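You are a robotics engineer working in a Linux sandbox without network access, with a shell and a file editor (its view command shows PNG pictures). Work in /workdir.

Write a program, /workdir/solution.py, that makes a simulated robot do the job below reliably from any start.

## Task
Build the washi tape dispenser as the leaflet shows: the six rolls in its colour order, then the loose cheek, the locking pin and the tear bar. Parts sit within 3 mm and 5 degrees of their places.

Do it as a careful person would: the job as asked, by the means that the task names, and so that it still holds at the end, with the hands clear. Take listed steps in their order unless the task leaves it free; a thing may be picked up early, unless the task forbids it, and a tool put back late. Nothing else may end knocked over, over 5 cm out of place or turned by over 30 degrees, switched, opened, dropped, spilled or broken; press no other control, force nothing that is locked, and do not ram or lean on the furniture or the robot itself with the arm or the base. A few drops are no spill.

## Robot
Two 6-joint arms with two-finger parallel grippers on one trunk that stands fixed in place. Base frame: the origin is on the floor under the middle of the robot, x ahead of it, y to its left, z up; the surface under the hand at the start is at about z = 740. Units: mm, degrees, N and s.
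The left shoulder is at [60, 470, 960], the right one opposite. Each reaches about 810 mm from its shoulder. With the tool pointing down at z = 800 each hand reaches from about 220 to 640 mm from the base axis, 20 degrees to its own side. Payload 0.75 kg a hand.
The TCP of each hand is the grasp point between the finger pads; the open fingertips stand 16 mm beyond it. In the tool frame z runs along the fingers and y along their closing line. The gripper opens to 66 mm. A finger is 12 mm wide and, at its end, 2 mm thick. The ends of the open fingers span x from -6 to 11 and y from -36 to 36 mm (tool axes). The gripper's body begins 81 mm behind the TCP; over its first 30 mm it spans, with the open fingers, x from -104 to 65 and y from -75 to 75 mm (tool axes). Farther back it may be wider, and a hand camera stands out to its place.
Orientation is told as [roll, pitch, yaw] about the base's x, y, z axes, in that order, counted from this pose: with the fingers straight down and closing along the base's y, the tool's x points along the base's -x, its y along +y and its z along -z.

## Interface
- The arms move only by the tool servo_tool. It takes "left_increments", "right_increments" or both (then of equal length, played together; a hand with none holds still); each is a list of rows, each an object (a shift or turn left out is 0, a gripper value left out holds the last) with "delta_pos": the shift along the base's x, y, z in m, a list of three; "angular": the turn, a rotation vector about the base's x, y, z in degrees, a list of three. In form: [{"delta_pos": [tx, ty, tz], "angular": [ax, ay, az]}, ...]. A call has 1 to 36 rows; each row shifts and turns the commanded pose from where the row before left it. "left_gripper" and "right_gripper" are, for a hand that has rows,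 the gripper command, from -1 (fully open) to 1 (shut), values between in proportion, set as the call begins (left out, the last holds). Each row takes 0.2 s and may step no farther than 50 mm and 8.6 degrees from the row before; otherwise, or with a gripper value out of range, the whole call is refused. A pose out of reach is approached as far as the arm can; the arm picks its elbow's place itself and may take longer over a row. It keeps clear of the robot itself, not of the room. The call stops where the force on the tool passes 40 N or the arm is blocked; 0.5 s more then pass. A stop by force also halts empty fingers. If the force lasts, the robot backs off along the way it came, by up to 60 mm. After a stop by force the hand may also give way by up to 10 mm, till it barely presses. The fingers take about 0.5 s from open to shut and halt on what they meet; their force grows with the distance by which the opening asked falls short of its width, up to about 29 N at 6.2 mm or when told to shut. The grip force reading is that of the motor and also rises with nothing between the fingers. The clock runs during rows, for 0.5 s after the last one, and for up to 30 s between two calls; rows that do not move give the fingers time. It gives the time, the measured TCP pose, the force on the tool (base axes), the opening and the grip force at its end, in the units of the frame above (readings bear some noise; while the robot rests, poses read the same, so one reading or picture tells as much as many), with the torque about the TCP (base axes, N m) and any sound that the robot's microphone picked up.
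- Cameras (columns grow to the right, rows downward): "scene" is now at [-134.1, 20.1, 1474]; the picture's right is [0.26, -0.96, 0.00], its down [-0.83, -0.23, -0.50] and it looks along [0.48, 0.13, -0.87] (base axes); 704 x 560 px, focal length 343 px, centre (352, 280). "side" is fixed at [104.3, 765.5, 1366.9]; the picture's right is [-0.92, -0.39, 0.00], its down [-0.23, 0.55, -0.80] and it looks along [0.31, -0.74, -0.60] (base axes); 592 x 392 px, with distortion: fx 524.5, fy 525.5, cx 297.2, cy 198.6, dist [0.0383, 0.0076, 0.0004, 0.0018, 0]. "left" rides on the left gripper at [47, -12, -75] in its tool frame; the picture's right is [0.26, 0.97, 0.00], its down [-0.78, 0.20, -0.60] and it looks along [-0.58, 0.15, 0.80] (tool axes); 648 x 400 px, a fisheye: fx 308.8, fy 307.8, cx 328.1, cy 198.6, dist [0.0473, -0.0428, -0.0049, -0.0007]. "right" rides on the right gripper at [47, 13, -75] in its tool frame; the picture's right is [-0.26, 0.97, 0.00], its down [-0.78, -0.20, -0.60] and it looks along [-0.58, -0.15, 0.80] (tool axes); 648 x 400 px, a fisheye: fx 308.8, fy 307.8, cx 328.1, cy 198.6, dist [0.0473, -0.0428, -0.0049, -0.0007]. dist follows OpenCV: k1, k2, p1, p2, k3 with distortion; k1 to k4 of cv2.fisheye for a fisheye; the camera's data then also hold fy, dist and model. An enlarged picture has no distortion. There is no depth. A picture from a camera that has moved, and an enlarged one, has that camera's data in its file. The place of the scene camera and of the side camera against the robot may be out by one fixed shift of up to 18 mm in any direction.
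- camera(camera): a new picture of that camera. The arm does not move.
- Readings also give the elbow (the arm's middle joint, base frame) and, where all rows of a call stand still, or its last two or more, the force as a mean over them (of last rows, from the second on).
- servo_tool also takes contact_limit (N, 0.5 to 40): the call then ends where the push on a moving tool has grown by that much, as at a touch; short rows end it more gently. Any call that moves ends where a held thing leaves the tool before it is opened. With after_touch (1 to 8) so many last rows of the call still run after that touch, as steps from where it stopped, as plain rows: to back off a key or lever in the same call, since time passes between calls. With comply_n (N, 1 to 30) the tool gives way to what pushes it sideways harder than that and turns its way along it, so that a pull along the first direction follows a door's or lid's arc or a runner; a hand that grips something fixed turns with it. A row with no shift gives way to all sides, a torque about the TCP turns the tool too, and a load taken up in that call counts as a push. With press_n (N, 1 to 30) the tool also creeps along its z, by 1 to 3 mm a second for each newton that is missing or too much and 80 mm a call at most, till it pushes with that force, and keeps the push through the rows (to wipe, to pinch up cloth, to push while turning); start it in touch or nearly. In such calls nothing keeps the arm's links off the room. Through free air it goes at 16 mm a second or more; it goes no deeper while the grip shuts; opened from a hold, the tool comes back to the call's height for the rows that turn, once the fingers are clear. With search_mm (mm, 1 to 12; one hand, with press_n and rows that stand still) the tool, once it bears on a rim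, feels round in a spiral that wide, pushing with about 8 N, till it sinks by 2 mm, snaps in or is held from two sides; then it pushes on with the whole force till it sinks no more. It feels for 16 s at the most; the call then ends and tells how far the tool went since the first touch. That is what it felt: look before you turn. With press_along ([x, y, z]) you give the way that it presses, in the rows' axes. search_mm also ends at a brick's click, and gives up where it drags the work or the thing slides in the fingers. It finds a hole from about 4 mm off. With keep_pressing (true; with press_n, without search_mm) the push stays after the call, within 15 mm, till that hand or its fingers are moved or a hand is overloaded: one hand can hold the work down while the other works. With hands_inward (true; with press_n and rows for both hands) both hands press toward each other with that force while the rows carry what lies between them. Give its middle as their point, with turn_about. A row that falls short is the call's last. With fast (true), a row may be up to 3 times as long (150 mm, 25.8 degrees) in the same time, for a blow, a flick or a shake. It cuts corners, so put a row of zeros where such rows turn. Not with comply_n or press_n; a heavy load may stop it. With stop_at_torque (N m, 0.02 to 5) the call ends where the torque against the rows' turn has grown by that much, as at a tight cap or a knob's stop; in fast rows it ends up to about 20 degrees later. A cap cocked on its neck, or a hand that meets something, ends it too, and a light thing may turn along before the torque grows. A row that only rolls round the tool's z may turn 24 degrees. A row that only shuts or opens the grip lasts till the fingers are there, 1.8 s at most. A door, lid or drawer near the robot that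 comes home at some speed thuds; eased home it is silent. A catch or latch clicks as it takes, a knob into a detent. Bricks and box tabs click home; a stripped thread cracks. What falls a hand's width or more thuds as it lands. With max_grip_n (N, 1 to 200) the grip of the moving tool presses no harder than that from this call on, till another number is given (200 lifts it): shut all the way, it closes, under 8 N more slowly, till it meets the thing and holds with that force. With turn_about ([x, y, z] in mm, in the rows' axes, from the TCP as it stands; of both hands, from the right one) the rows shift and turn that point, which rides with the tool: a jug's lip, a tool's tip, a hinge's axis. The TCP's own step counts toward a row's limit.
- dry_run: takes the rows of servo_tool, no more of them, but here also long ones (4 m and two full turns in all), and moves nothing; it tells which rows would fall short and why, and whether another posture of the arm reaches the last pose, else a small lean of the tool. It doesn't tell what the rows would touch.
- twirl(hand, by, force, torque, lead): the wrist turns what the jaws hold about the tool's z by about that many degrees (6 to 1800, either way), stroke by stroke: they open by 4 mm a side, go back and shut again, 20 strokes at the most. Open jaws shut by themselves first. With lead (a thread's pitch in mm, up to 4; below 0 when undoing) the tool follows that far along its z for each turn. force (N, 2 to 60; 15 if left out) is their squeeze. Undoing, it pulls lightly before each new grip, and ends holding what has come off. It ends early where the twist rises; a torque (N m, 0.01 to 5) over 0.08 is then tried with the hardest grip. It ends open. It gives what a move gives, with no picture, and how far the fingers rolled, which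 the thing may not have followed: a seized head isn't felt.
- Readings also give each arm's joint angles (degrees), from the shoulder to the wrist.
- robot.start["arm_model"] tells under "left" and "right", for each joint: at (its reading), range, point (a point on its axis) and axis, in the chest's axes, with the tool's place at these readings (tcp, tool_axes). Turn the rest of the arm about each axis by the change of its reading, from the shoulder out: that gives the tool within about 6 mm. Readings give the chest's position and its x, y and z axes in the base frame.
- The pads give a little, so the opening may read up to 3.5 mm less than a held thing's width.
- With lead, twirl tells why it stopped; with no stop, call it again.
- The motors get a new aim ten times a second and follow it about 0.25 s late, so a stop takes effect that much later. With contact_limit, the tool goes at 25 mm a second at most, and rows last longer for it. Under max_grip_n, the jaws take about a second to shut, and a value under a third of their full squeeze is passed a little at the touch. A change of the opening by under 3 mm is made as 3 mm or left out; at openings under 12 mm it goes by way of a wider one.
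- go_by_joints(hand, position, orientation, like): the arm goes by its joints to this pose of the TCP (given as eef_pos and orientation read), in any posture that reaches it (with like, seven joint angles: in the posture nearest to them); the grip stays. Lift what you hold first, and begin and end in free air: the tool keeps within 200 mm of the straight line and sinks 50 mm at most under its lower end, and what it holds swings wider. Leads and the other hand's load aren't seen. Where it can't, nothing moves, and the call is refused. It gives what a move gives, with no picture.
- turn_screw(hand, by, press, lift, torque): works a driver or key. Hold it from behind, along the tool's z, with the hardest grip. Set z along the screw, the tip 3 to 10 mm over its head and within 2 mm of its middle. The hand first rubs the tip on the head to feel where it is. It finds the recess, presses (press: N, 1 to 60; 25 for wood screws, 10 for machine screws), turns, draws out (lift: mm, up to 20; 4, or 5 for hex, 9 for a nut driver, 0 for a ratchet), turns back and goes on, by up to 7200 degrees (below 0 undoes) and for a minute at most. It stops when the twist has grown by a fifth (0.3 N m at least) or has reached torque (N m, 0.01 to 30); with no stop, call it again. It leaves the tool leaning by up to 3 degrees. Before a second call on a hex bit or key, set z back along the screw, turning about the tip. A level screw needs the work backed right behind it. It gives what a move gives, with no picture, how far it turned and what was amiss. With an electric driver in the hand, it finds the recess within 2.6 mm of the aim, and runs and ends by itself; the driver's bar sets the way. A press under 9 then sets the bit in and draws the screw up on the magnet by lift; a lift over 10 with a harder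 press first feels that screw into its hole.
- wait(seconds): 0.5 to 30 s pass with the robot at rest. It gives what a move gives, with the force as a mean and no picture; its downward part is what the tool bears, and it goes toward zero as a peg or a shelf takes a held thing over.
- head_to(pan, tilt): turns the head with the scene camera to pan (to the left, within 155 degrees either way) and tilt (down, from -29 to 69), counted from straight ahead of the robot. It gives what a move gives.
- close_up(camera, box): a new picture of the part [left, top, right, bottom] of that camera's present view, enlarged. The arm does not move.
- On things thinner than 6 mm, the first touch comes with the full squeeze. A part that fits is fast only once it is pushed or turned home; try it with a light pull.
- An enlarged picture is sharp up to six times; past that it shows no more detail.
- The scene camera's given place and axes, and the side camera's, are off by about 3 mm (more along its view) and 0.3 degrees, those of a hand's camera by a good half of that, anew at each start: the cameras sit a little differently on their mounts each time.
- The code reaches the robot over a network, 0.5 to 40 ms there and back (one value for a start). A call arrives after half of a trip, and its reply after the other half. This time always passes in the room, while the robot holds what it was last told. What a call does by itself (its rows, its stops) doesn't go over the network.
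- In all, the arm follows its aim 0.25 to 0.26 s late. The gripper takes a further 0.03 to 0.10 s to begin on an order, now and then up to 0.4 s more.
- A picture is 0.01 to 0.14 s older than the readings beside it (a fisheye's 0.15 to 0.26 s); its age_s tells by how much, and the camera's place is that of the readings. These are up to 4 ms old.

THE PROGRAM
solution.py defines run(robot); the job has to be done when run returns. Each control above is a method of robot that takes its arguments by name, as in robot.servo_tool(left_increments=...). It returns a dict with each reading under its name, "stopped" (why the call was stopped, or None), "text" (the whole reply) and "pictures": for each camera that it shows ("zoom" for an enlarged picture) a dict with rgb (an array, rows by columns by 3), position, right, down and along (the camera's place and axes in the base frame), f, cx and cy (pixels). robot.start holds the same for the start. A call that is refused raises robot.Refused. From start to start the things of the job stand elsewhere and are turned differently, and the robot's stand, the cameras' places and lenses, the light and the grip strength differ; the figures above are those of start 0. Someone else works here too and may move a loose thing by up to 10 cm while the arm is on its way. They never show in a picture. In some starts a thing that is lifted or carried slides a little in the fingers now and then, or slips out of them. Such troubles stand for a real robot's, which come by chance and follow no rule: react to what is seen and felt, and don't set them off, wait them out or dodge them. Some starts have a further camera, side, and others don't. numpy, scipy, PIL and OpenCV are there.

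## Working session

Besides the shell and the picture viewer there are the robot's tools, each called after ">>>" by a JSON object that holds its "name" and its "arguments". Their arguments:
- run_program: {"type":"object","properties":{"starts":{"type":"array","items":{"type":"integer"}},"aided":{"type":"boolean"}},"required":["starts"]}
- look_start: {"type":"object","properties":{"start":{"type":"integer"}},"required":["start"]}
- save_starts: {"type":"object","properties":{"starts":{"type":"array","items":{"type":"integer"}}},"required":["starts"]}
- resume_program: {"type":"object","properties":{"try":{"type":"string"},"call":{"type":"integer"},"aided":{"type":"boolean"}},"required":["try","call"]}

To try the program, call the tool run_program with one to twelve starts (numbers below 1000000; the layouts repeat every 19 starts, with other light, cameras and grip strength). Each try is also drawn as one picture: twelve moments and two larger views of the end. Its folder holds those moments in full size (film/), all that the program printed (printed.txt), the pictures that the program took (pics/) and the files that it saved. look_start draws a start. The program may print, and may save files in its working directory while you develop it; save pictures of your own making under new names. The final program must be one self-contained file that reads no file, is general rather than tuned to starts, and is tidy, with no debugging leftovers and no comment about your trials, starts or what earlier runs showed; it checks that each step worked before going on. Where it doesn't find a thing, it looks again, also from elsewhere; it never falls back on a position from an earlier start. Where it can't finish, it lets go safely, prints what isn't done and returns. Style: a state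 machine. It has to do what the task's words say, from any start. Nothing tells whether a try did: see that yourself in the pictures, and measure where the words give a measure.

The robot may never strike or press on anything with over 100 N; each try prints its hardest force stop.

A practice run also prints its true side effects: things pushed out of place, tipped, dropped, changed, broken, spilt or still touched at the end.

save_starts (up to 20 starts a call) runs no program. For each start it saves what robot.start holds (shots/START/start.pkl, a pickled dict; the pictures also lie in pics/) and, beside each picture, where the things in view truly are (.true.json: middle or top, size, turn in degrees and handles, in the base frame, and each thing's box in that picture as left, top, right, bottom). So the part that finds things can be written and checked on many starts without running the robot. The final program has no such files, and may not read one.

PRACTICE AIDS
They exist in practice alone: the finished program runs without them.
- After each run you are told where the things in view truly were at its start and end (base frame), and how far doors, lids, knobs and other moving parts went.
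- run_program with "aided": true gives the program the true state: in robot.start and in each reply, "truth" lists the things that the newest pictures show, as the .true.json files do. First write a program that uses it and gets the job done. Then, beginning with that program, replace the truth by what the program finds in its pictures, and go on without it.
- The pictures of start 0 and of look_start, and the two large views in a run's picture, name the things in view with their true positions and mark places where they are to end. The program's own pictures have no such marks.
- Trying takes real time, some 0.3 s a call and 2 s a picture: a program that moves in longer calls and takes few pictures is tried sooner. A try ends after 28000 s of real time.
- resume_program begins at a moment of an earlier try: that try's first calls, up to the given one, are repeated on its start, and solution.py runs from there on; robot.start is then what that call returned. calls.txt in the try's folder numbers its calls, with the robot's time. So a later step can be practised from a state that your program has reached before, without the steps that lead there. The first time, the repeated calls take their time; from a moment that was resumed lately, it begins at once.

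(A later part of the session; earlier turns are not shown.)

```bash
cd /workdir; cat src/30_vision.py
```

```text
# ---------------------------------------------------------------- pictures

class Node:
    """A frame that rides on its parent: a thing with a model, a hand or a camera."""

    def __init__(self, name, local, parent=None, mesh=None):
        self.name, self.local, self.parent, self.mesh = name, local, parent, mesh

    @property
    def pose(self):
        return self.local if self.parent is None else self.parent.pose @ self.local

    @property
    def located(self):
        return self.local is not None and (self.parent is None or self.parent.located)

    def put(self, where, parent=None):
        self.parent = parent
        self.local = where if parent is None else inv(parent.pose) @ where

    def rides_on(self, node):
        return self is node or (self.parent is not None and self.parent.rides_on(node))


def camera_pose(picture):
    axes = np.array([picture['right'], picture['down'], picture['along']], float).T
    u, _, v = np.linalg.svd(axes)
    return pose(picture['position'], u @ v)


def tones(rgb):
    """Per pixel: log red over green, log blue over green, log brightness."""
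    level = np.log(np.asarray(rgb, np.float32) + 8)
    red, green, blue = np.moveaxis(level, -1, 0)
    return np.stack([red - green, blue - green, (red + 2 * green + blue) / 4], -1)


def classify(tone):
    """Share of each material in explaining tones that are counted from the table's."""
    flat = tone.reshape(-1, 3)
    out = np.zeros((len(MATERIALS), len(flat)), np.float32)
    for name, mean, spread, ties in PALETTE:
        cov = np.eye(3)
        cov[[0, 0, 1], [1, 2, 2]] = cov[[1, 2, 2], [0, 0, 1]] = ties
        root = np.linalg.inv(np.linalg.cholesky(cov * np.outer(spread, spread))).astype(np.float32)
        d = (flat - np.float32(mean)) @ root.T
        out[MATERIALS.index(name)] += np.prod(np.diag(root)) / (1 + np.einsum('ij,ij->i', d, d) / 8) ** 6
    out /= out.sum(0) + 1e-4
    return out.reshape((-1,) + tone.shape[:-1])


class View:
    """An enlarged picture, white-balanced on the table, and the camera frame that took it.

    white is the table's tone in that camera; without it, it is taken from this picture.
    """

    def __init__(self, picture, camera, white=None):
        self.camera, self.rgb = camera, picture['rgb']
        self.f, self.centre = picture['f'], np.array([picture['cx'], picture['cy']]) - 0.5
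        self.size = np.array(self.rgb.shape[1::-1])
        self.tone = tones(cv2.GaussianBlur(np.float32(self.rgb), (0, 0), 0.9))
        self.white = self.work_area_tone() if white is None else white
        self.tone -= self.table_tone(self.white)
        self.share = classify(self.tone)

    def work_area_tone(self):
        v, u = np.mgrid[:self.size[1]:4, :self.size[0]:4].reshape(2, -1)
        x, y, _ = self.on_level(np.c_[u, v], TABLE).T
        tone = self.tone[v, u][(x > 250) & (x < 620) & (np.abs(y) < 450)]
        return np.median(tone[tone[:, 2] > np.percentile(tone[:, 2], 80) - 0.5], 0)

    def table_tone(self, white):
        tone = self.tone[::6, ::6].reshape(-1, 3)
        plain = tone[(np.linalg.norm(tone[:, :2] - white[:2], axis=1) < 0.12) & (tone[:, 2] > white[2] - 0.6)]
        return np.median(plain, 0) if len(plain) > 300 else white

    def pixels(self, local):
        return self.f * local[..., :2] / np.maximum(local[..., 2:], 1e-3) + self.centre

    def project(self, points):
        return self.pixels(apply(inv(self.camera.pose), points))

    def on_level(self, pixels, height):
        """Where the rays of these pixels meet a level plane."""
        camera = self.camera.pose
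        flat = (np.asarray(pixels, float) - self.centre) / self.f
        rays = np.insert(flat, 2, 1.0, axis=-1) @ camera[:3, :3].T
        return camera[:3, 3] + rays * (height - camera[2, 3]) / np.minimum(rays[..., 2:], -1e-3)

    def render(self, things, scale=1.0):
        """Inverse depth, material and index of the thing for each pixel (-1 where there is none)."""
        width, height = (self.size * scale).astype(int)
        near = np.zeros((height, width), np.float32)
        paint, owner = np.full((2, height, width), -1, np.int8)
        f, centre = self.f * scale, (self.centre + 0.5) * scale - 0.5
        xs, ys = np.float32((np.arange(width) - centre[0]) / f), np.float32((np.arange(height) - centre[1]) / f)
        for number, thing in enumerate(things):
            t, mesh = inv(self.camera.pose) @ thing.pose, thing.mesh
            points, normals = apply(t, mesh.points), mesh.normals @ t[:3, :3].T
            flat = f * points[:, :2] / np.maximum(points[:, 2:], 8) + centre
            if points[:, 2].max() < 8 or (flat.max(0) < 0).any() or (flat.min(0) > (width, height)).any():
                continue
            offsets = (normals * points[mesh.anchors]).sum(1)
            fixed, depths = np.round(flat * 8).astype(np.int32), np.maximum(points[:, 2], 8).tolist()
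            for k in np.flatnonzero(offsets < -1e-3):
                corners = fixed[mesh.faces[k]]
                x, y, w, h = cv2.boundingRect(corners >> 3)
                x0, y0, x1, y1 = max(x, 0), max(y, 0), min(x + w + 1, width), min(y + h + 1, height)
                if x1 <= x0 or y1 <= y0:
                    continue
                mask = cv2.fillPoly(np.zeros((y1 - y0, x1 - x0), np.uint8), [corners - (8 * x0, 8 * y0)], 1, shift=3)
                a, b, c = (normals[k] / offsets[k]).tolist()
                own = [depths[i] for i in mesh.faces[k]]
                value = np.minimum(a * xs[x0:x1] + (b * ys[y0:y1] + c)[:, None], 1 / min(own))
                box = np.s_[y0:y1, x0:x1]
                wins = (value > near[box]) & mask.view(bool)
                near[box][wins], paint[box][wins], owner[box][wins] = value[wins], mesh.paint[k], number
        return near, paint, owner

    def best_shift(self, things, wanted, limit, scale=0.25):
        """The shift in pixels that best lays the wanted things on their materials, and its gain."""
        _, paint, owner = self.render(things, scale)
        own = np.isin(owner, [things.index(thing) for thing in wanted])
        pad = int(limit * scale)
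        score = np.zeros((2 * pad + 1, 2 * pad + 1), np.float32)
        small = lambda layer: cv2.resize(layer, paint.shape[::-1], interpolation=cv2.INTER_AREA)
        for k in np.unique(paint[own & (paint > BLACK)]):
            proof = (1.6 * small(self.share[k]) + 0.6 * small(self.share[BLACK]) - 0.6) * (own | (paint != k))
            score += cv2.matchTemplate(np.pad(proof, pad), np.float32(own & (paint == k)), cv2.TM_CCORR)
        score -= 0.02 * np.hypot(*np.mgrid[-pad:pad + 1, -pad:pad + 1])
        best = np.unravel_index(score.argmax(), score.shape)
        return (np.array(best[::-1]) - pad) / scale, float(score[best])

    def contours(self, things, wanted):
        """Points on the visible edges of the wanted things, with the materials on their two sides."""
        near, paint, _ = self.render(things)
        farthest, out = cv2.erode(near, np.ones((3, 3), np.uint8)), []
        for thing in wanted:
            t, mesh = inv(self.camera.pose) @ thing.pose, thing.mesh
            points = apply(t, mesh.points)
            front = ((mesh.normals @ t[:3, :3].T * points[mesh.anchors]).sum(1) < 0)[mesh.sides]
            shown = (front[:, 0] != front[:, 1]) | (front.all(1) & mesh.marked)
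            edges = mesh.edges[shown & (points[mesh.edges, 2] > 8).all(1)]
            span = np.diff(self.pixels(points)[edges], axis=1)[:, 0]
            length = np.linalg.norm(span, axis=1) + 1e-6
            count = np.clip(np.round(length / 5), 1, 150).astype(int)
            which = np.repeat(np.arange(len(edges)), count)
            along = (np.arange(len(which)) - (np.cumsum(count) - count)[which] + 0.5) / count[which]
            ends = mesh.points[edges[which]]
            model = ends[:, 0] + along[:, None] * (ends[:, 1] - ends[:, 0])
            local = apply(t, model)
            at, normal = self.pixels(local), (span[:, ::-1] * (1, -1) / length[:, None])[which]
            keep = np.flatnonzero(((at > 5) & (at < self.size - 6)).all(1))
            look = lambda image, step: image[tuple(np.round(at[keep] + step * normal[keep]).astype(int).T[::-1])]
            keep = keep[look(farthest, 0) * (local[keep, 2] - 0.6) < 1]
            sides = np.maximum(np.c_[look(paint, -3), look(paint, 3)], GREY)
            keep, sides = keep[(sides != BLACK).all(1)], sides[(sides != BLACK).all(1)]
            step = np.abs(look(near, -3) - look(near, 3)) * local[keep, 2] ** 2
            if len(keep):
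                out.append(Contour(self, thing, model[keep], normal[keep], sides,
                                   np.minimum(length / count / 5, 1)[which][keep], step))
        return out


class Contour:
    """Edge points of one thing in one view, and where the picture shows them."""

    def __init__(self, view, thing, model, normal, sides, weight, step):
        self.view, self.thing, self.model, self.normal, self.sides = view, thing, model, normal, sides
        self.plain = sides[:, 0] == sides[:, 1]
        self.weight = weight * np.where(self.plain, np.where(step > 4, 0.4, 0.2), 1.0)

    def match(self, reach):
        """Searches across each edge for the step that best parts its two materials."""
        view, count = self.view, len(self.model)
        at = view.project(apply(self.thing.pose, self.model))
        steps = np.arange(-reach - 4, reach + 5)
        line = at[:, None] + steps[:, None] * self.normal[:, None]
        aside = 1.5 * (self.normal[:, ::-1] * (1, -1))[:, None]
        read = lambda image, where: cv2.remap(image, np.float32(where), None, cv2.INTER_LINEAR, None, cv2.BORDER_REPLICATE)
        level = np.float32(view.rgb)
        level = sum(read(level, line + k * aside) for k in (-1, 0, 1)) / 3
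        level = cv2.GaussianBlur(level, (5, 1), 0.9)
        slope = np.linalg.norm(level[:, 5:-3] - level[:, 3:-5], axis=2) / (level.mean((1, 2))[:, None] + 15)
        share = np.array([read(layer, line) for layer in view.share])
        before = lambda p: sum(p[:, k:k + 2 * reach + 1] for k in range(3)) / 3
        after = lambda p: sum(p[:, 6 + k:6 + k + 2 * reach + 1] for k in range(3)) / 3
        first, second = (share[self.sides[:, k], np.arange(count)] for k in (0, 1))
        parting = (before(first) - after(first) + after(second) - before(second)) / 2
        parting = np.where(self.plain[:, None], 0.6 * np.minimum(before(first), after(first)), parting)
        dark = np.maximum(before(share[BLACK]), after(share[BLACK]))
        peak = np.zeros_like(slope, bool)
        peak[:, 1:-1] = (slope[:, 1:-1] >= slope[:, :-2]) & (slope[:, 1:-1] > slope[:, 2:])
        quality = peak * np.clip(parting, 0, 1) * np.clip((slope - 0.03) / 0.12, 0, 1) * (dark < 0.5)
        best = (quality * np.sqrt(slope) / (1 + (steps[4:-4] / reach) ** 2)).argmax(1).clip(1, 2 * reach - 1)
        a, b, c = (slope[np.arange(count), best + k] for k in (-1, 0, 1))
        offset = best - reach + np.clip((c - a) / np.maximum(4 * b - 2 * a - 2 * c, 1e-6), -0.5, 0.5)
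        self.quality = np.clip(quality[np.arange(count), best] * 2.5, 0, 1)
        self.found = at + offset[:, None] * self.normal
        self.open = dark[:, reach] < 0.5

    def misses(self):
        """Pixels between model and picture across each edge, the points, and the pixels' slope by them."""
        view = self.view
        points = apply(self.thing.pose, self.model)
        camera = view.camera.pose
        local = apply(inv(camera), points)
        miss = ((view.pixels(local) - self.found) * self.normal).sum(1)
        slope = np.c_[self.normal, -(self.normal * local[:, :2]).sum(1) / local[:, 2]] * view.f / local[:, 2:]
        return miss, points, slope @ camera[:3, :3].T

    def jacobian(self, nodes, points, slope):
        blocks = []
        for node in nodes:
            sign = int(self.thing.rides_on(node)) - int(self.view.camera.rides_on(node))
            axes = sign * (np.eye(3) if node.parent is None else node.parent.pose[:3, :3])
            blocks += [slope @ axes, np.radians(np.cross(points - node.pose[:3, 3], slope) @ axes)]
        return np.hstack(blocks)


class Fit:
    """Moves the free frames till the edges of the wanted things lie on those in the views.

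    free gives for each frame how far it may be off (mm and degrees, in its parent's axes), counted
    from where it is now or from the local pose given for it in origins.
    """

    def __init__(self, views, things, wanted, free, reaches=(14, 9, 5, 3), origins=None):
        nodes = list(free)
        origin = [(origins or {}).get(node, node.local) for node in nodes]
        stiffness = 1 / np.maximum(np.concatenate([free[node] for node in nodes]), 1e-3) ** 2
        for reach in reaches:
            self.contours = [c for view in views for c in view.contours(things, wanted)]
            for scale in (reach / 2, reach / 3.5):
                for contour in self.contours:
                    contour.match(reach)
                for _ in range(3):
                    normal = np.diag(stiffness)
                    pull = stiffness * np.concatenate([change(o, n.local) for o, n in zip(origin, nodes)])
                    for contour in self.contours:
                        miss, points, slope = contour.misses()
                        rows = contour.jacobian(nodes, points, slope)
                        weight = 0.5 * contour.weight * contour.quality / (1 + (miss / scale) ** 2) ** 2
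                        normal += rows.T @ (rows * weight[:, None])
                        pull += rows.T @ (weight * miss)
                    for node, step in zip(nodes, np.linalg.solve(normal, -pull).reshape(-1, 6)):
                        node.local = changed(node.local, step)
        self.doubt = dict(zip(nodes, np.sqrt(np.diag(np.linalg.inv(normal))).reshape(-1, 6)))

    def support(self, thing):
        """The share of the thing's unhidden outline that the pictures bear out, and its length in pixels."""
        agreed = total = 0.0
        for contour in self.contours:
            if contour.thing is thing:
                weight = contour.weight * contour.open * ~contour.plain
                agreed += weight @ (contour.quality / (1 + (contour.misses()[0] / 1.8) ** 4))
                total += weight.sum()
        return agreed / (total + 2), 5 * agreed
```

```bash
cd /workdir; cat src/40_world.py src/90_dev.py; cat lg.sh; ls runs
```

```text
# ---------------------------------------------------------------- what lies where

class Trouble(Exception):
    """A step has not worked out."""


class Thing(Node):
    def __init__(self, name, kind):
        super().__init__(name, None, None, kind.mesh)
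        self.kind = kind
        points = kind.mesh.points
        self.middle = (points.min(0) + points.max(0)) / 2
        self.radius = np.linalg.norm(points - self.middle, axis=1).max()
        self.cloud = np.vstack([box_points(*block, 9) for block in kind.blocks])

    @property
    def centre(self):
        return apply(self.pose, self.middle)

    def slack(self, far=2.0):
        """How far the thing may be from where it is thought to rest."""
        if self.parent is not None:
            return [far, far / 2, far / 2, 1.5, 1.5, 1.5]
        tilt = self.kind.wobble
        return [far, far, tilt / 2, tilt, tilt, far]

    def distance(self, points, where=None):
        """Distance of points from the thing; below zero inside it."""
        local, out = apply(inv(self.pose if where is None else where), points), np.inf
        for centre, half, rounding in self.kind.blocks:
            q = np.abs(local - centre) - half
            across = np.hypot(*np.maximum(q[:, 1:] + rounding, 0).T) + np.minimum(q[:, 1:].max(1) + rounding, 0) - rounding
            out = np.minimum(out, np.hypot(np.maximum(q[:, 0], 0), np.maximum(across, 0))
                             + np.minimum(np.maximum(q[:, 0], across), 0))
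        return out


def box_points(centre, half, rounding, step):
    """Points on the skin of a box whose edges along x are rounded."""
    grid = np.stack(np.meshgrid(*[np.linspace(-1, 1, int(2 * h / step) + 2) for h in half]), -1).reshape(-1, 3)
    points = grid[np.abs(grid).max(1) == 1] * half
    core = np.clip(points[:, 1:], rounding - np.array(half[1:]), np.array(half[1:]) - rounding)
    out = points[:, 1:] - core
    points[:, 1:] = core + out * np.minimum(1, rounding / (np.linalg.norm(out, axis=1, keepdims=True) + 1e-9))
    return points + centre


def clearance(points, margins, things):
    """The least room that the points have beyond their margins, against the things and the table."""
    least = (points[:, 2] - TABLE - margins).min()
    margins = np.broadcast_to(margins, len(points))
    for thing in things:
        near = np.linalg.norm(points - thing.centre, axis=1) < thing.radius + margins + 30
        if near.any():
            least = min(least, (thing.distance(points[near]) - margins[near]).min())
    return min(least, 30.0)


class Head:
    """The scene camera: finds things anywhere on the table."""

    def __init__(self, robot, things):
        self.robot, self.things = robot, things
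        self.mount = Node('head', shift())
        self.camera = Node('scene', shift(), self.mount)
        self.white, self.whole, self.views, self.wide = None, None, [], None
        self.error = np.zeros(6)

    def aim(self, pan, tilt):
        self.robot.head_to(pan=pan, tilt=tilt)
        picture = self.robot.camera(camera='scene')['pictures']['scene']
        given = camera_pose(picture)
        self.given = pose(given[:3, 3])
        self.mount.local, self.camera.local = changed(self.given, self.error), pose(rotation=given[:3, :3])
        self.whole = View(picture, self.camera, self.white)
        self.white = self.whole.white
        self.forget()

    def forget(self):
        """Something has moved, so the pictures at hand are stale."""
        self.views, self.wide = [], None

    def known(self):
        return [thing for thing in self.things if thing.located]

    def enlarged(self, points):
        pixels, size = self.whole.project(points), self.whole.size
        half = np.clip((np.ptp(pixels, axis=0) / size).max(), 1 / 6, 1) * size / 2
        middle = np.clip((pixels.min(0) + pixels.max(0)) / 2, half, size - half)
        box = [int(round(n)) for n in np.r_[middle - half, middle + half]]
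        return View(self.robot.close_up(camera='scene', box=box)['pictures']['zoom'], self.camera, self.white)

    def overview(self):
        if self.wide is None:
            self.wide = self.enlarged([(200, 520, TABLE), (200, -520, TABLE), (900, 0, 1050)])
        return self.wide

    def view_of(self, point, radius):
        """An enlarged picture that holds this ball."""
        ball = point + radius * np.vstack([np.eye(3), -np.eye(3)])
        for view in self.views:
            pixels = view.project(ball)
            if (pixels > 0).all() and (pixels < view.size).all():
                return view
        self.views.append(self.enlarged(point + (ball - point) * 1.15))
        return self.views[-1]

    def sightings(self, thing):
        """Spots on the table where unexplained patches of the thing's material show, best first."""
        view, material = self.overview(), thing.kind.material
        others = [other for other in self.known() if other is not thing]
        _, paint, owner = view.render(others)
        sheet = np.isin(owner, [k for k, other in enumerate(others) if other.name == 'leaflet'])
        told = cv2.dilate(np.uint8((paint == material) | sheet), np.ones((5, 5), np.uint8))
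        patch = cv2.morphologyEx(np.uint8((view.share[material] > 0.4) & (told == 0)), cv2.MORPH_CLOSE, np.ones((3, 3), np.uint8))
        _, _, stats, centres = cv2.connectedComponentsWithStats(patch)
        height = apply(thing.kind.lies[0], thing.middle)[2]
        spots, found = view.on_level(centres[1:], TABLE + height), []
        plain = cv2.blur(view.share[GREY], (61, 61))
        for spot, pixel, area in zip(spots, centres[1:].astype(int), stats[1:, cv2.CC_STAT_AREA]):
            size = area * (np.linalg.norm(spot - self.camera.pose[:3, 3]) / view.f / thing.radius) ** 2
            if area >= 6 and 120 < spot[0] < 950 and abs(spot[1]) < 750:
                found.append((abs(np.log(size / 0.8)) - 3 * plain[pixel[1], pixel[0]], spot))
        return [spot for _, spot in sorted(found, key=lambda item: item[0])]

    def guesses(self, thing, view, spot, lies, limit):
        """The likeliest resting poses near a spot, by the match of outline and materials."""
        things, found = [other for other in self.known() if other is not thing] + [thing], []
        for lie in lies:
            round_ = np.ptp(apply(lie, thing.mesh.points), axis=0)
            period = 1 if abs(round_[0] - round_[1]) < 1 else thing.kind.period
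            for yaw in np.arange(0, period, 15 if thing.radius < 60 else 10):
                where = shift(z=TABLE) @ turn(z=yaw) @ lie
                centre = apply(where, thing.middle)
                where[:2, 3] += (view.on_level(view.project(spot), centre[2]) - centre)[:2]
                thing.put(where)
                step, gain = view.best_shift(things, [thing], limit)
                found.append((gain, pose(view.on_level(view.project(thing.centre) + step, centre[2]) - thing.centre) @ where))
        return [where for gain, where in sorted(found, key=lambda item: -item[0])[:4] if gain > 0]

    def settle(self, thing, view, far=6.0, reaches=(18, 10, 5, 3)):
        """Fits one loose thing; tells how well and over what length its outline is borne out."""
        wanted = [other for other in self.known() if other.rides_on(thing)]
        return Fit([view], self.known(), wanted, {thing: thing.slack(far)}, reaches).support(thing)

    def find(self, thing):
        """Looks for a loose thing where it last was, then all over the table."""
        best = thing.kind.proof, None
        if thing.located and thing.parent is None:
            share, length = self.settle(thing, self.view_of(thing.centre, thing.radius + 15), 2.0, (8, 5, 3))
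            if share > thing.kind.proof + 0.07 and length > 80:
                return True
            best = max(best, (share * min(length / 120, 1), thing.local), key=lambda item: item[0])
        thing.put(None)
        spots = self.sightings(thing)[:5]
        for lies, spot in itertools.product((thing.kind.lies[:1], thing.kind.lies[1:]), spots):
            view = self.view_of(spot, thing.radius + 30)
            for where in self.guesses(thing, view, spot, lies, 110):
                thing.put(where)
                share, length = self.settle(thing, view)
                if share * min(length / 120, 1) > best[0]:
                    best = share * min(length / 120, 1), thing.local
            if best[0] > thing.kind.proof + 0.12:
                break
        thing.put(best[1])
        return thing.located

    def level(self):
        """Sets the camera's height and tilt by the known sizes of all that rests on the table."""
        loose = [thing for thing in self.known() if thing.kind.material != GREY and thing.parent is None]
        free = {self.mount: [0, 0, 12, 0.3, 0.3, 0], **{thing: thing.slack(20) for thing in loose}}
        Fit(self.views, self.known(), loose, free, (9, 5, 3), {self.mount: self.given})
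        self.error = change(self.given, self.mount.local)

    def free_table(self, points):
        """Which of these points on the table plane do lie on the table."""
        view = self.overview()
        covered = cv2.dilate(np.uint8(view.render(self.known())[2] >= 0), np.ones((13, 13), np.uint8))
        bare = cv2.erode(np.uint8(cv2.blur(view.share[GREY], (3, 3)) > 0.5) | covered, np.ones((5, 5), np.uint8))
        u, v = np.moveaxis(np.clip(view.project(points), 0, view.size - 1).astype(int), -1, 0)
        return bare[v, u] > 0


class Leaflet:
    """The sheet on its easel: a title over four by three panels, of which 2 to 7 each add a roll."""

    CORNERS = np.array([(x, y) for y in (273, 186, 99) for x in (-200, -100, 0, 100)], float)
    INK = np.vstack([[(x, 288) for x in range(-180, 121, 30)], CORNERS[1:7] + (64, -54), CORNERS[1:7] + (88, -9),
                     [(-175, 213), (-150, 206), (-125, 206), (20, 44), (45, 54), (50, 35), (75, 31)],
                     [(x, y) for x in (112, 150, 190) for y in (28, 69)]])
    PAPER = np.vstack([CORNERS[:11] + (50, -9), CORNERS[:11] + (32, -7), CORNERS[[0, 7, 8, 9, 10]] + (14, -81),
                       CORNERS[:8] + (90, -30), [(150, 288), (175, 288), (125, 15), (175, 15), (182, 83)]])

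    def __init__(self, head, thing):
        self.head, self.thing = head, thing

    @staticmethod
    def on_sheet(points):
        return apply(SHEET, np.insert(np.asarray(points, float), 2, 0, axis=-1))

    def contrast(self, view, guesses, blur):
        """For each (x, y, yaw): how much darker the picture is at the sheet's ink than at its paper."""
        shade = cv2.GaussianBlur(view.tone[..., 2], (0, 0), blur * view.f / 1000).clip(-1.0, 0.0)
        marks, out = self.on_sheet(np.vstack([self.INK, self.PAPER])), np.zeros(len(guesses))
        for yaw in np.unique(guesses[:, 2]):
            rows = guesses[:, 2] == yaw
            points = apply(turn(z=yaw), marks) + np.insert(guesses[rows, :2], 2, TABLE, axis=1)[:, None]
            seen = cv2.remap(shade, np.float32(view.project(points)), None, cv2.INTER_LINEAR, None, cv2.BORDER_CONSTANT, -0.4)
            ink, paper = seen[:, :len(self.INK)], seen[:, len(self.INK):]
            out[rows] = paper.mean(1) - ink.mean(1) - paper.std(1) / 2
        return out

    def search(self, view, around, spans, steps, blur):
        axes = [middle + np.arange(-span, span + 0.1, step) for middle, span, step in zip(around, spans, steps)]
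        guesses = np.stack(np.meshgrid(*axes), -1).reshape(-1, 3)
        scores = self.contrast(view, guesses, blur)
        return guesses[scores.argmax()], scores.max()

    def find(self):
        view = self.head.overview()
        best, _ = self.search(view, (620, 50, -90), (280, 500, 80), (8, 8, 5), 5)
        best, score = self.search(view, best, (12, 12, 6), (2, 2, 1), 2)
        self.thing.put(shift(best[0], best[1], TABLE) @ turn(z=best[2]) if score > 0.3 else None)
        return score > 0.3

    def read(self):
        """The rolls' colours in the order of the panels, or None where they can't be told."""
        where = self.thing.pose
        view = self.head.enlarged(apply(where, self.on_sheet([(x, y) for x in (-220, 220) for y in (-10, 310)])))
        best, _ = self.search(view, (where[0, 3], where[1, 3], yaw_of(where)), (10, 10, 3), (1, 1, 0.5), 2)
        self.thing.put(shift(best[0], best[1], TABLE) @ turn(z=best[2]))
        patches = [np.mgrid[78:99, -20:1].reshape(2, -1).T, np.mgrid[55:76, -70:-38].reshape(2, -1).T]
        votes = []
        for corner in self.CORNERS[1:7]:
            pixels = view.project(apply(self.thing.pose, self.on_sheet(corner + np.vstack(patches))))
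            u, v = np.clip(pixels, 0, view.size - 1).astype(int).T
            votes.append(view.share[-len(COLOURS):, v, u].mean(1))
        order = [COLOURS[k] for k in np.argmax(votes, 1)]
        return order if len(set(order)) == len(COLOURS) and np.max(votes, 1).min() > 0.03 else None




# ================================================================ DEV
import time as _time, pickle as _pickle, traceback as _tb
np.set_printoptions(linewidth=200, suppress=True, precision=1)
_D = dict(n=0, f=open('dev.txt', 'w'), moves=[], truth={}, t=0, views=[])
def _log(*a):
    print('%6.1f' % _D['t'], *a, file=_D['f'], flush=True)
def _overlay(v, things, wanted):
    im = np.ascontiguousarray(v.rgb).copy()
    for c in v.contours(things, wanted):
        for p, pl in zip(v.project(apply(c.thing.pose, c.model)), c.plain):
            cv2.circle(im, tuple(np.round(p * 8).astype(int).tolist()), 7, (0, 255, 255) if pl else (255, 0, 255), -1, cv2.LINE_AA, 3)
    return im
def _save(v, things, tag):
    _D['n'] += 1
    cv2.imwrite('o%03d_%s.jpg' % (_D['n'], tag.replace(' ', '')), _overlay(v, things, [t for t in things if t.name not in ('finger', 'deck')])[..., ::-1], [1, 80])
    return _D['n']
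class _Robot:
    def __init__(s, r): s.r = r; s.start = r.start; s.Refused = r.Refused; s.calls = 0
    def __getattr__(s, n):
        def call(**k):
            s.calls += 1
            r = getattr(s.r, n)(**k); _D['t'] = r.get('t', _D['t']); _D['calls'] = s.calls
            if r.get('truth'): _D['truth'] = r['truth']
            if n == 'servo_tool':
                _D['reply'] = r
                if r['stopped'] or 'reach' in r['text'] or 'sound' in r['text'] or 'heard' in r['text']:
                    _log('NOTE', r['stopped'], [l for l in r['text'].split('\n') if not l.startswith(('left', 'right', 'chest', 'head', 't:', 'truth'))])
            return r
        return call
_refit = refit
def refit(view, things, wanted, free, node, *a, **k):
    before = node.local; fit = _refit(view, things, wanted, free, node, *a, **k)
    _D['last'] = _D.get('last', '') + ' | %s %.2f/%d %s' % (wanted[0].name, *fit.support(wanted[0]), change(before, node.local))
    _D['view'] = view, things
    return fit
_look = HandEye.look
def look(s, arm, target=None):
    _D['last'] = ''; job = _D['job']; _D['view'] = None
    _D['views'].append(dict(n=_D['n'] + 1, call=_D['calls'] + 1, arm=arm.name, target=job.head.things.index(target) if target else None, white=arm.white,
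        things=[(t.local, t.parent and t.parent.name) for t in job.head.things], bias=arm.bias.copy(), spread=arm.spread.copy(), joints=arm.joints, opening=arm.opening, grip=arm.grip.local))
    try: _look(s, arm, target)
    finally:
        if _D['view']:
            n = _save(*_D['view'], arm.name)
            rel = ''
            if arm.held and target: 
                m = inv(target.pose) @ arm.held.pose; rel = 'at %s' % m[:3, 3]
            _log('look', n, 'c%d' % _D['calls'], _D['last'], rel, 'w', arm.opening)
HandEye.look = look
_follow = Arm.follow
def follow(s, path, *a, **k):
    q0, lead = s.joints.copy(), s.lead.copy()
    _follow(s, path, *a, **k)
    _D['moves'].append((s.name, _D['t'], q0, np.array(path)[-1], s.joints.copy(), lead, np.array(path)[-2] if len(path) > 1 else q0, None, len(path), a, s.held is not None, _D['reply'][s.name + '_ft_force'], change(s.tool_at(np.array(path)[-1]), s.tool.pose)))
    if len(path) > 4: _log('travel', s.name, len(path), 'miss', _D['moves'][-1][-1], 'lead', s.lead)
Arm.follow = follow
_feel = Arm.feel
def feel(s, goal, *a, **k):
    n = _D['calls']; ok = _feel(s, goal, *a, **k)
    _log('  feel', ok, _D['calls'] - n, change(goal, s.tool.pose), 'F', _D['reply'][s.name + '_ft_force'])
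    return ok
Arm.feel = feel
_inspect = Job.inspect
def inspect(s):
    _inspect(s); n = _save(s.head.view_of(s.stand.centre, 115), s.head.known(), 'scene')
    _log('inspect', n, *['%s %s%s' % (p.name, apply(p.local, p.middle) - apply(p.place, p.middle), '' if s.seated(p, 2.4) else ' OFF') for p in s.mounted()])
Job.inspect = inspect
def _wrap(name):
    f = getattr(Job, name)
    def g(s):
        t0 = _time.process_time(); _log('==', name, s.part.name if s.part else '', 'call', _D.get('calls', 0))
        try: out = f(s)
        except Exception as e:
            _log('TROUBLE', repr(e)); print('[%s c%d n%d]' % (s.part.name if s.part else '', _D.get('calls', 0), _D['n']), end=' '); raise
        if name == 'survey' or name == 'choose' and _D.get('was') == 'recover':
            n = _save(s.head.overview(), s.head.known(), 'all'); _log('found', n, s.head.error, 'missing', [t.name for t in s.head.things if not t.located])
        _D['was'] = name
        if name == 'prepare' or name == 'resume':
            h = s.plan.hold; loc = s.part.located; lean = lambda t: round(angle(t[:3, 2], (0, 0, -1)))
            _log('plan', h.arm.name, round(s.plan.cost, 1), s.plan.anchor.name, s.plan.route[-1].where[:3, 3], 'lean', loc and lean(s.part.pose @ h.grasp), lean(s.plan.anchor.pose @ s.plan.route[-1].where @ h.grasp), 'cpu', round(_time.process_time() - t0, 1))
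        return out
    g.__name__ = name; setattr(Job, name, g)
for _n in 'survey choose search draw_near prepare pick carry insert release recover resume finish'.split():
    if hasattr(Job, _n): _wrap(_n)
def run(robot):
    job = _D['job'] = Job(_Robot(robot))
    try: job.run()
    except Exception: print(_tb.format_exc()[-900:]); _log(_tb.format_exc())
    _pickle.dump(_D['moves'], open('moves.pkl', 'wb')); _pickle.dump(_D['views'], open('looks.pkl', 'wb'))
    for a in job.arms: _log(a.name, 'bias', a.bias[:9])
    _pickle.dump({t.name: t.pose for t in job.head.known()}, open('end.pkl', 'wb'))
    print('calls', _D.get('calls'), 'looks', _D['n'], 'cpu', round(_time.process_time()))
#!/bin/bash
# lg.sh RUN t0 t1 [pattern]
awk -v a=$2 -v b=$3 '$1+0>=a && $1+0<=b' runs/$1*/dev.txt | grep -E "${4:-.}" | sed -E 's/ +/ /g; s/\[ /[/g; s/ \]/]/g; s/\. / /g; s/\.\]/]/g' | cut -c1-${5:-200}
002_start0
003_start0
004_start0
005_start0
006_start0
006_start5
007_start0
008_start1
009_start0
010_start3
011_start10
011_start11
011_start13
011_start14
011_start15
011_start16
011_start17
011_start2
011_start4
011_start6
011_start7
011_start8
012_start0
013_start0
014_start0
015_start0
015_start1
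016_start0
017_start0
018_start0
019_start0
019_start1
020_start0
020_start1
020_start10
020_start5
020_start6
020_start8
```

```bash
cd /workdir; for s in 0 1 5 6 8 10; do echo "#### $s"; grep -E "==|TROUBLE|plan|NOTE" runs/020_start$s/dev.txt | grep -vE "== (choose|prepare|carry|release|insert)" | sed -E 's/ +/ /g' | cut -c1-130 | awk 'BEGIN{p=0} /cheek/{p=1} p' | head -60; done
```

```text
#### 0
 618.0 == pick cheek call 441
 848.0 TROUBLE Trouble('the cheek does not go in')
 848.0 == recover cheek call 643
 868.5 == resume cheek call 653
 868.5 plan right 0.2 stand [42. 7. 56.3] lean 1 15 cpu 1.7
 989.9 TROUBLE Trouble('the stand is not where it was')
 989.9 == recover cheek call 759
1012.8 == resume cheek call 771
1012.8 plan right 7.7 table [ 440. -220. 783.] lean 1 25 cpu 4.1
1052.1 plan right 0.0 stand [42. 7. 56.3] lean 0 0 cpu 0.3
1052.1 == pick cheek call 800
1146.4 plan left 0.4 stand [55.2 7. 13.5] lean 1 0 cpu 0.3
1146.4 == pick pin call 865
1160.0 TROUBLE Trouble('the pin is not where it was')
1160.0 == recover pin call 868
1179.9 plan left 0.4 stand [55.2 7. 13.5] lean 1 0 cpu 0.3
1179.9 == pick pin call 881
1193.8 TROUBLE Trouble('the pin is not where it was')
1193.8 == recover pin call 884
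1217.2 plan left 0.4 stand [55.2 7. 13.5] lean 1 0 cpu 0.3
1217.2 == pick pin call 900
1231.1 TROUBLE Trouble('the pin is not where it was')
1231.1 == recover pin call 903
1251.2 plan left 0.4 stand [55.2 7. 13.5] lean 1 0 cpu 0.3
1251.2 == pick pin call 916
1265.2 TROUBLE Trouble('the pin is not where it was')
1265.2 == recover pin call 919
1287.5 == finish pin call 934
#### 1
 633.3 == pick cheek call 452
 711.3 plan left 0.0 stand [55.2 7. 13.5] lean 1 1 cpu 0.2
 711.3 == pick pin call 508
 820.1 plan left 0.0 stand [-12.5 -32. 44.5] lean 1 1 cpu 0.3
 820.1 == pick tear bar call 585
1034.1 TROUBLE Trouble('the tear bar does not go in')
1034.1 == recover tear bar call 753
1055.0 == resume tear bar call 763
1055.0 plan left 0.3 stand [-12.5 -32. 44.5] lean 1 18 cpu 2.7
1200.4 TROUBLE Trouble('the stand is not where it was')
1200.4 == recover tear bar call 880
1224.2 == resume tear bar call 892
1224.2 plan left 1.7 stand [-12.5 -32. 44.5] lean 1 38 cpu 2.8
1234.8 TROUBLE Trouble('the stand is not where it was')
1234.8 == recover tear bar call 899
1247.2 == resume tear bar call 900
1277.4 plan left 0.0 table [454.9 51.2 774.7] lean 1 1 cpu 0.7
1295.5 plan left 0.0 stand [-12.5 -32. 44.5] lean 3 1 cpu 0.8
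1295.5 == pick tear bar call 932
1496.2 TROUBLE Trouble('the tear bar does not go in')
1496.2 == recover tear bar call 1086
1514.0 == resume tear bar call 1095
1514.0 plan left 0.8 stand [-12.5 -32. 44.5] lean 1 27 cpu 2.9
1524.6 TROUBLE Trouble('the stand is not where it was')
1524.6 == recover tear bar call 1102
1536.4 == resume tear bar call 1103
1561.2 plan left 0.0 table [466.7 56.2 763.7] lean 1 1 cpu 0.7
1581.3 == finish tear bar call 1132
#### 5
 876.8 == pick cheek call 623
1131.3 TROUBLE Trouble('the cheek does not go in')
1131.3 == recover cheek call 842
1153.2 == resume cheek call 853
1153.2 plan right 2.8 stand [42. 7. 56.3] lean 3 9 cpu 2.1
1390.3 plan left 0.4 stand [55.2 7. 13.5] lean 14 13 cpu 0.2
1390.3 == pick pin call 1064
1575.7 TROUBLE Trouble('the stand is not where it was')
1575.7 == recover pin call 1210
1596.1 == resume pin call 1219
1621.2 plan left 0.1 table [334.3 138.9 741.5] lean 1 1 cpu 3.5
1639.8 plan left 5.7 stand [55.2 7. 13.5] lean 29 55 cpu 0.1
1639.8 == pick pin call 1253
1754.3 plan left 0.0 stand [55.2 7. 13.5] lean 3 2 cpu 0.2
1754.3 == pick pin call 1324
1843.1 plan left 0.2 stand [-12.5 -32. 44.5] lean 10 9 cpu 0.3
1843.1 == pick tear bar call 1389
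1878.7 TROUBLE Trouble('the tear bar does not come free')
1878.7 == recover tear bar call 1411
1904.3 plan left 2.2 stand [-12.5 -32. 44.5] lean 20 21 cpu 0.3
1904.3 == pick tear bar call 1429
2021.5 == finish call 1509
#### 6
 653.7 == pick cheek call 459
 732.2 plan left 0.0 stand [55.2 7. 13.5] lean 0 0 cpu 0.3
 732.2 == pick pin call 519
 822.1 plan left 0.0 stand [55.2 7. 13.5] lean 1 0 cpu 0.3
 822.1 == pick pin call 581
 872.5 plan left 0.0 stand [-12.5 -32. 44.5] lean 0 0 cpu 0.3
 872.5 == pick tear bar call 615
1118.2 TROUBLE Trouble('the tear bar does not go in')
1118.2 == recover tear bar call 834
1149.8 TROUBLE Trouble('no arm can take the green roll')
1149.8 == recover green roll call 859
1149.8 TROUBLE Trouble('no arm can take the green roll')
1149.8 == recover green roll call 865
1149.8 TROUBLE Trouble('no arm can take the green roll')
1149.8 == recover green roll call 871
1149.8 TROUBLE Trouble('no arm can take the green roll')
1149.8 == recover green roll call 877
1149.8 TROUBLE Trouble('no arm can take the green roll')
1149.8 == recover green roll call 883
1149.8 == finish green roll call 889
#### 8
 676.5 == pick cheek call 474
 765.6 plan left 0.0 stand [55.2 7. 13.5] lean 0 0 cpu 0.2
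 765.6 == pick pin call 530
 779.5 TROUBLE Trouble('the pin is not where it was')
 779.5 == recover pin call 536
 796.3 plan left 0.0 stand [55.2 7. 13.5] lean 0 0 cpu 0.1
 796.3 == pick pin call 549
 889.8 plan left 0.0 stand [55.2 7. 13.5] lean 1 0 cpu 0.2
 889.8 == pick pin call 613
 995.3 plan left 0.1 stand [-12.5 -32. 44.5] lean 1 0 cpu 0.4
 995.3 == pick tear bar call 689
1188.8 TROUBLE Trouble('no arm can take the orange roll')
1188.8 == recover orange roll call 838
1188.8 TROUBLE Trouble('no arm can take the orange roll')
1188.8 == recover orange roll call 843
1188.8 TROUBLE Trouble('no arm can take the orange roll')
1188.8 == recover orange roll call 848
1188.8 TROUBLE Trouble('no arm can take the orange roll')
1188.8 == recover orange roll call 853
1188.8 TROUBLE Trouble('no arm can take the tear bar')
1188.8 == recover tear bar call 858
1188.8 == finish tear bar call 863
#### 10
 611.6 == pick cheek call 435
 695.5 plan left 0.0 stand [55.2 7. 13.5] lean 1 1 cpu 0.2
 695.5 == pick pin call 492
 705.8 TROUBLE Trouble('the pin is not where it was')
 705.8 == recover pin call 495
 722.4 plan left 0.0 stand [55.2 7. 13.5] lean 1 1 cpu 0.2
 722.4 == pick pin call 508
 750.5 NOTE stopped in row 3 (left hand): the held thing left the tool; the commanded pose is now the measured one ['stopped in ro
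 750.5 TROUBLE Trouble('the left arm stopped: stopped in row 3 (left hand): the held thing left the tool; the commanded pose is no
 750.5 == recover pin call 526
 771.2 plan left 0.0 stand [55.2 7. 13.5] lean 4 1 cpu 0.2
 771.2 == pick pin call 543
 811.9 TROUBLE Trouble('the stand is not where it was')
 811.9 == recover pin call 568
 826.8 == resume pin call 570
 848.2 plan left 0.0 table [271.6 100.2 739.2] lean 2 2 cpu 0.3
 863.4 plan left 4.6 stand [55.2 7. 13.5] lean 38 47 cpu 0.1
 863.4 == pick pin call 596
 964.1 plan left 0.4 stand [-12.5 -32. 44.5] lean 10 10 cpu 0.5
 964.1 == pick tear bar call 667
1084.0 TROUBLE Trouble('no arm can take the tear bar')
1084.0 == recover tear bar call 760
1084.0 TROUBLE Trouble('no arm can take the tear bar')
1084.0 == recover tear bar call 765
1084.0 TROUBLE Trouble('no arm can take the tear bar')
1084.0 == recover tear bar call 770
1084.0 == finish tear bar call 775
```

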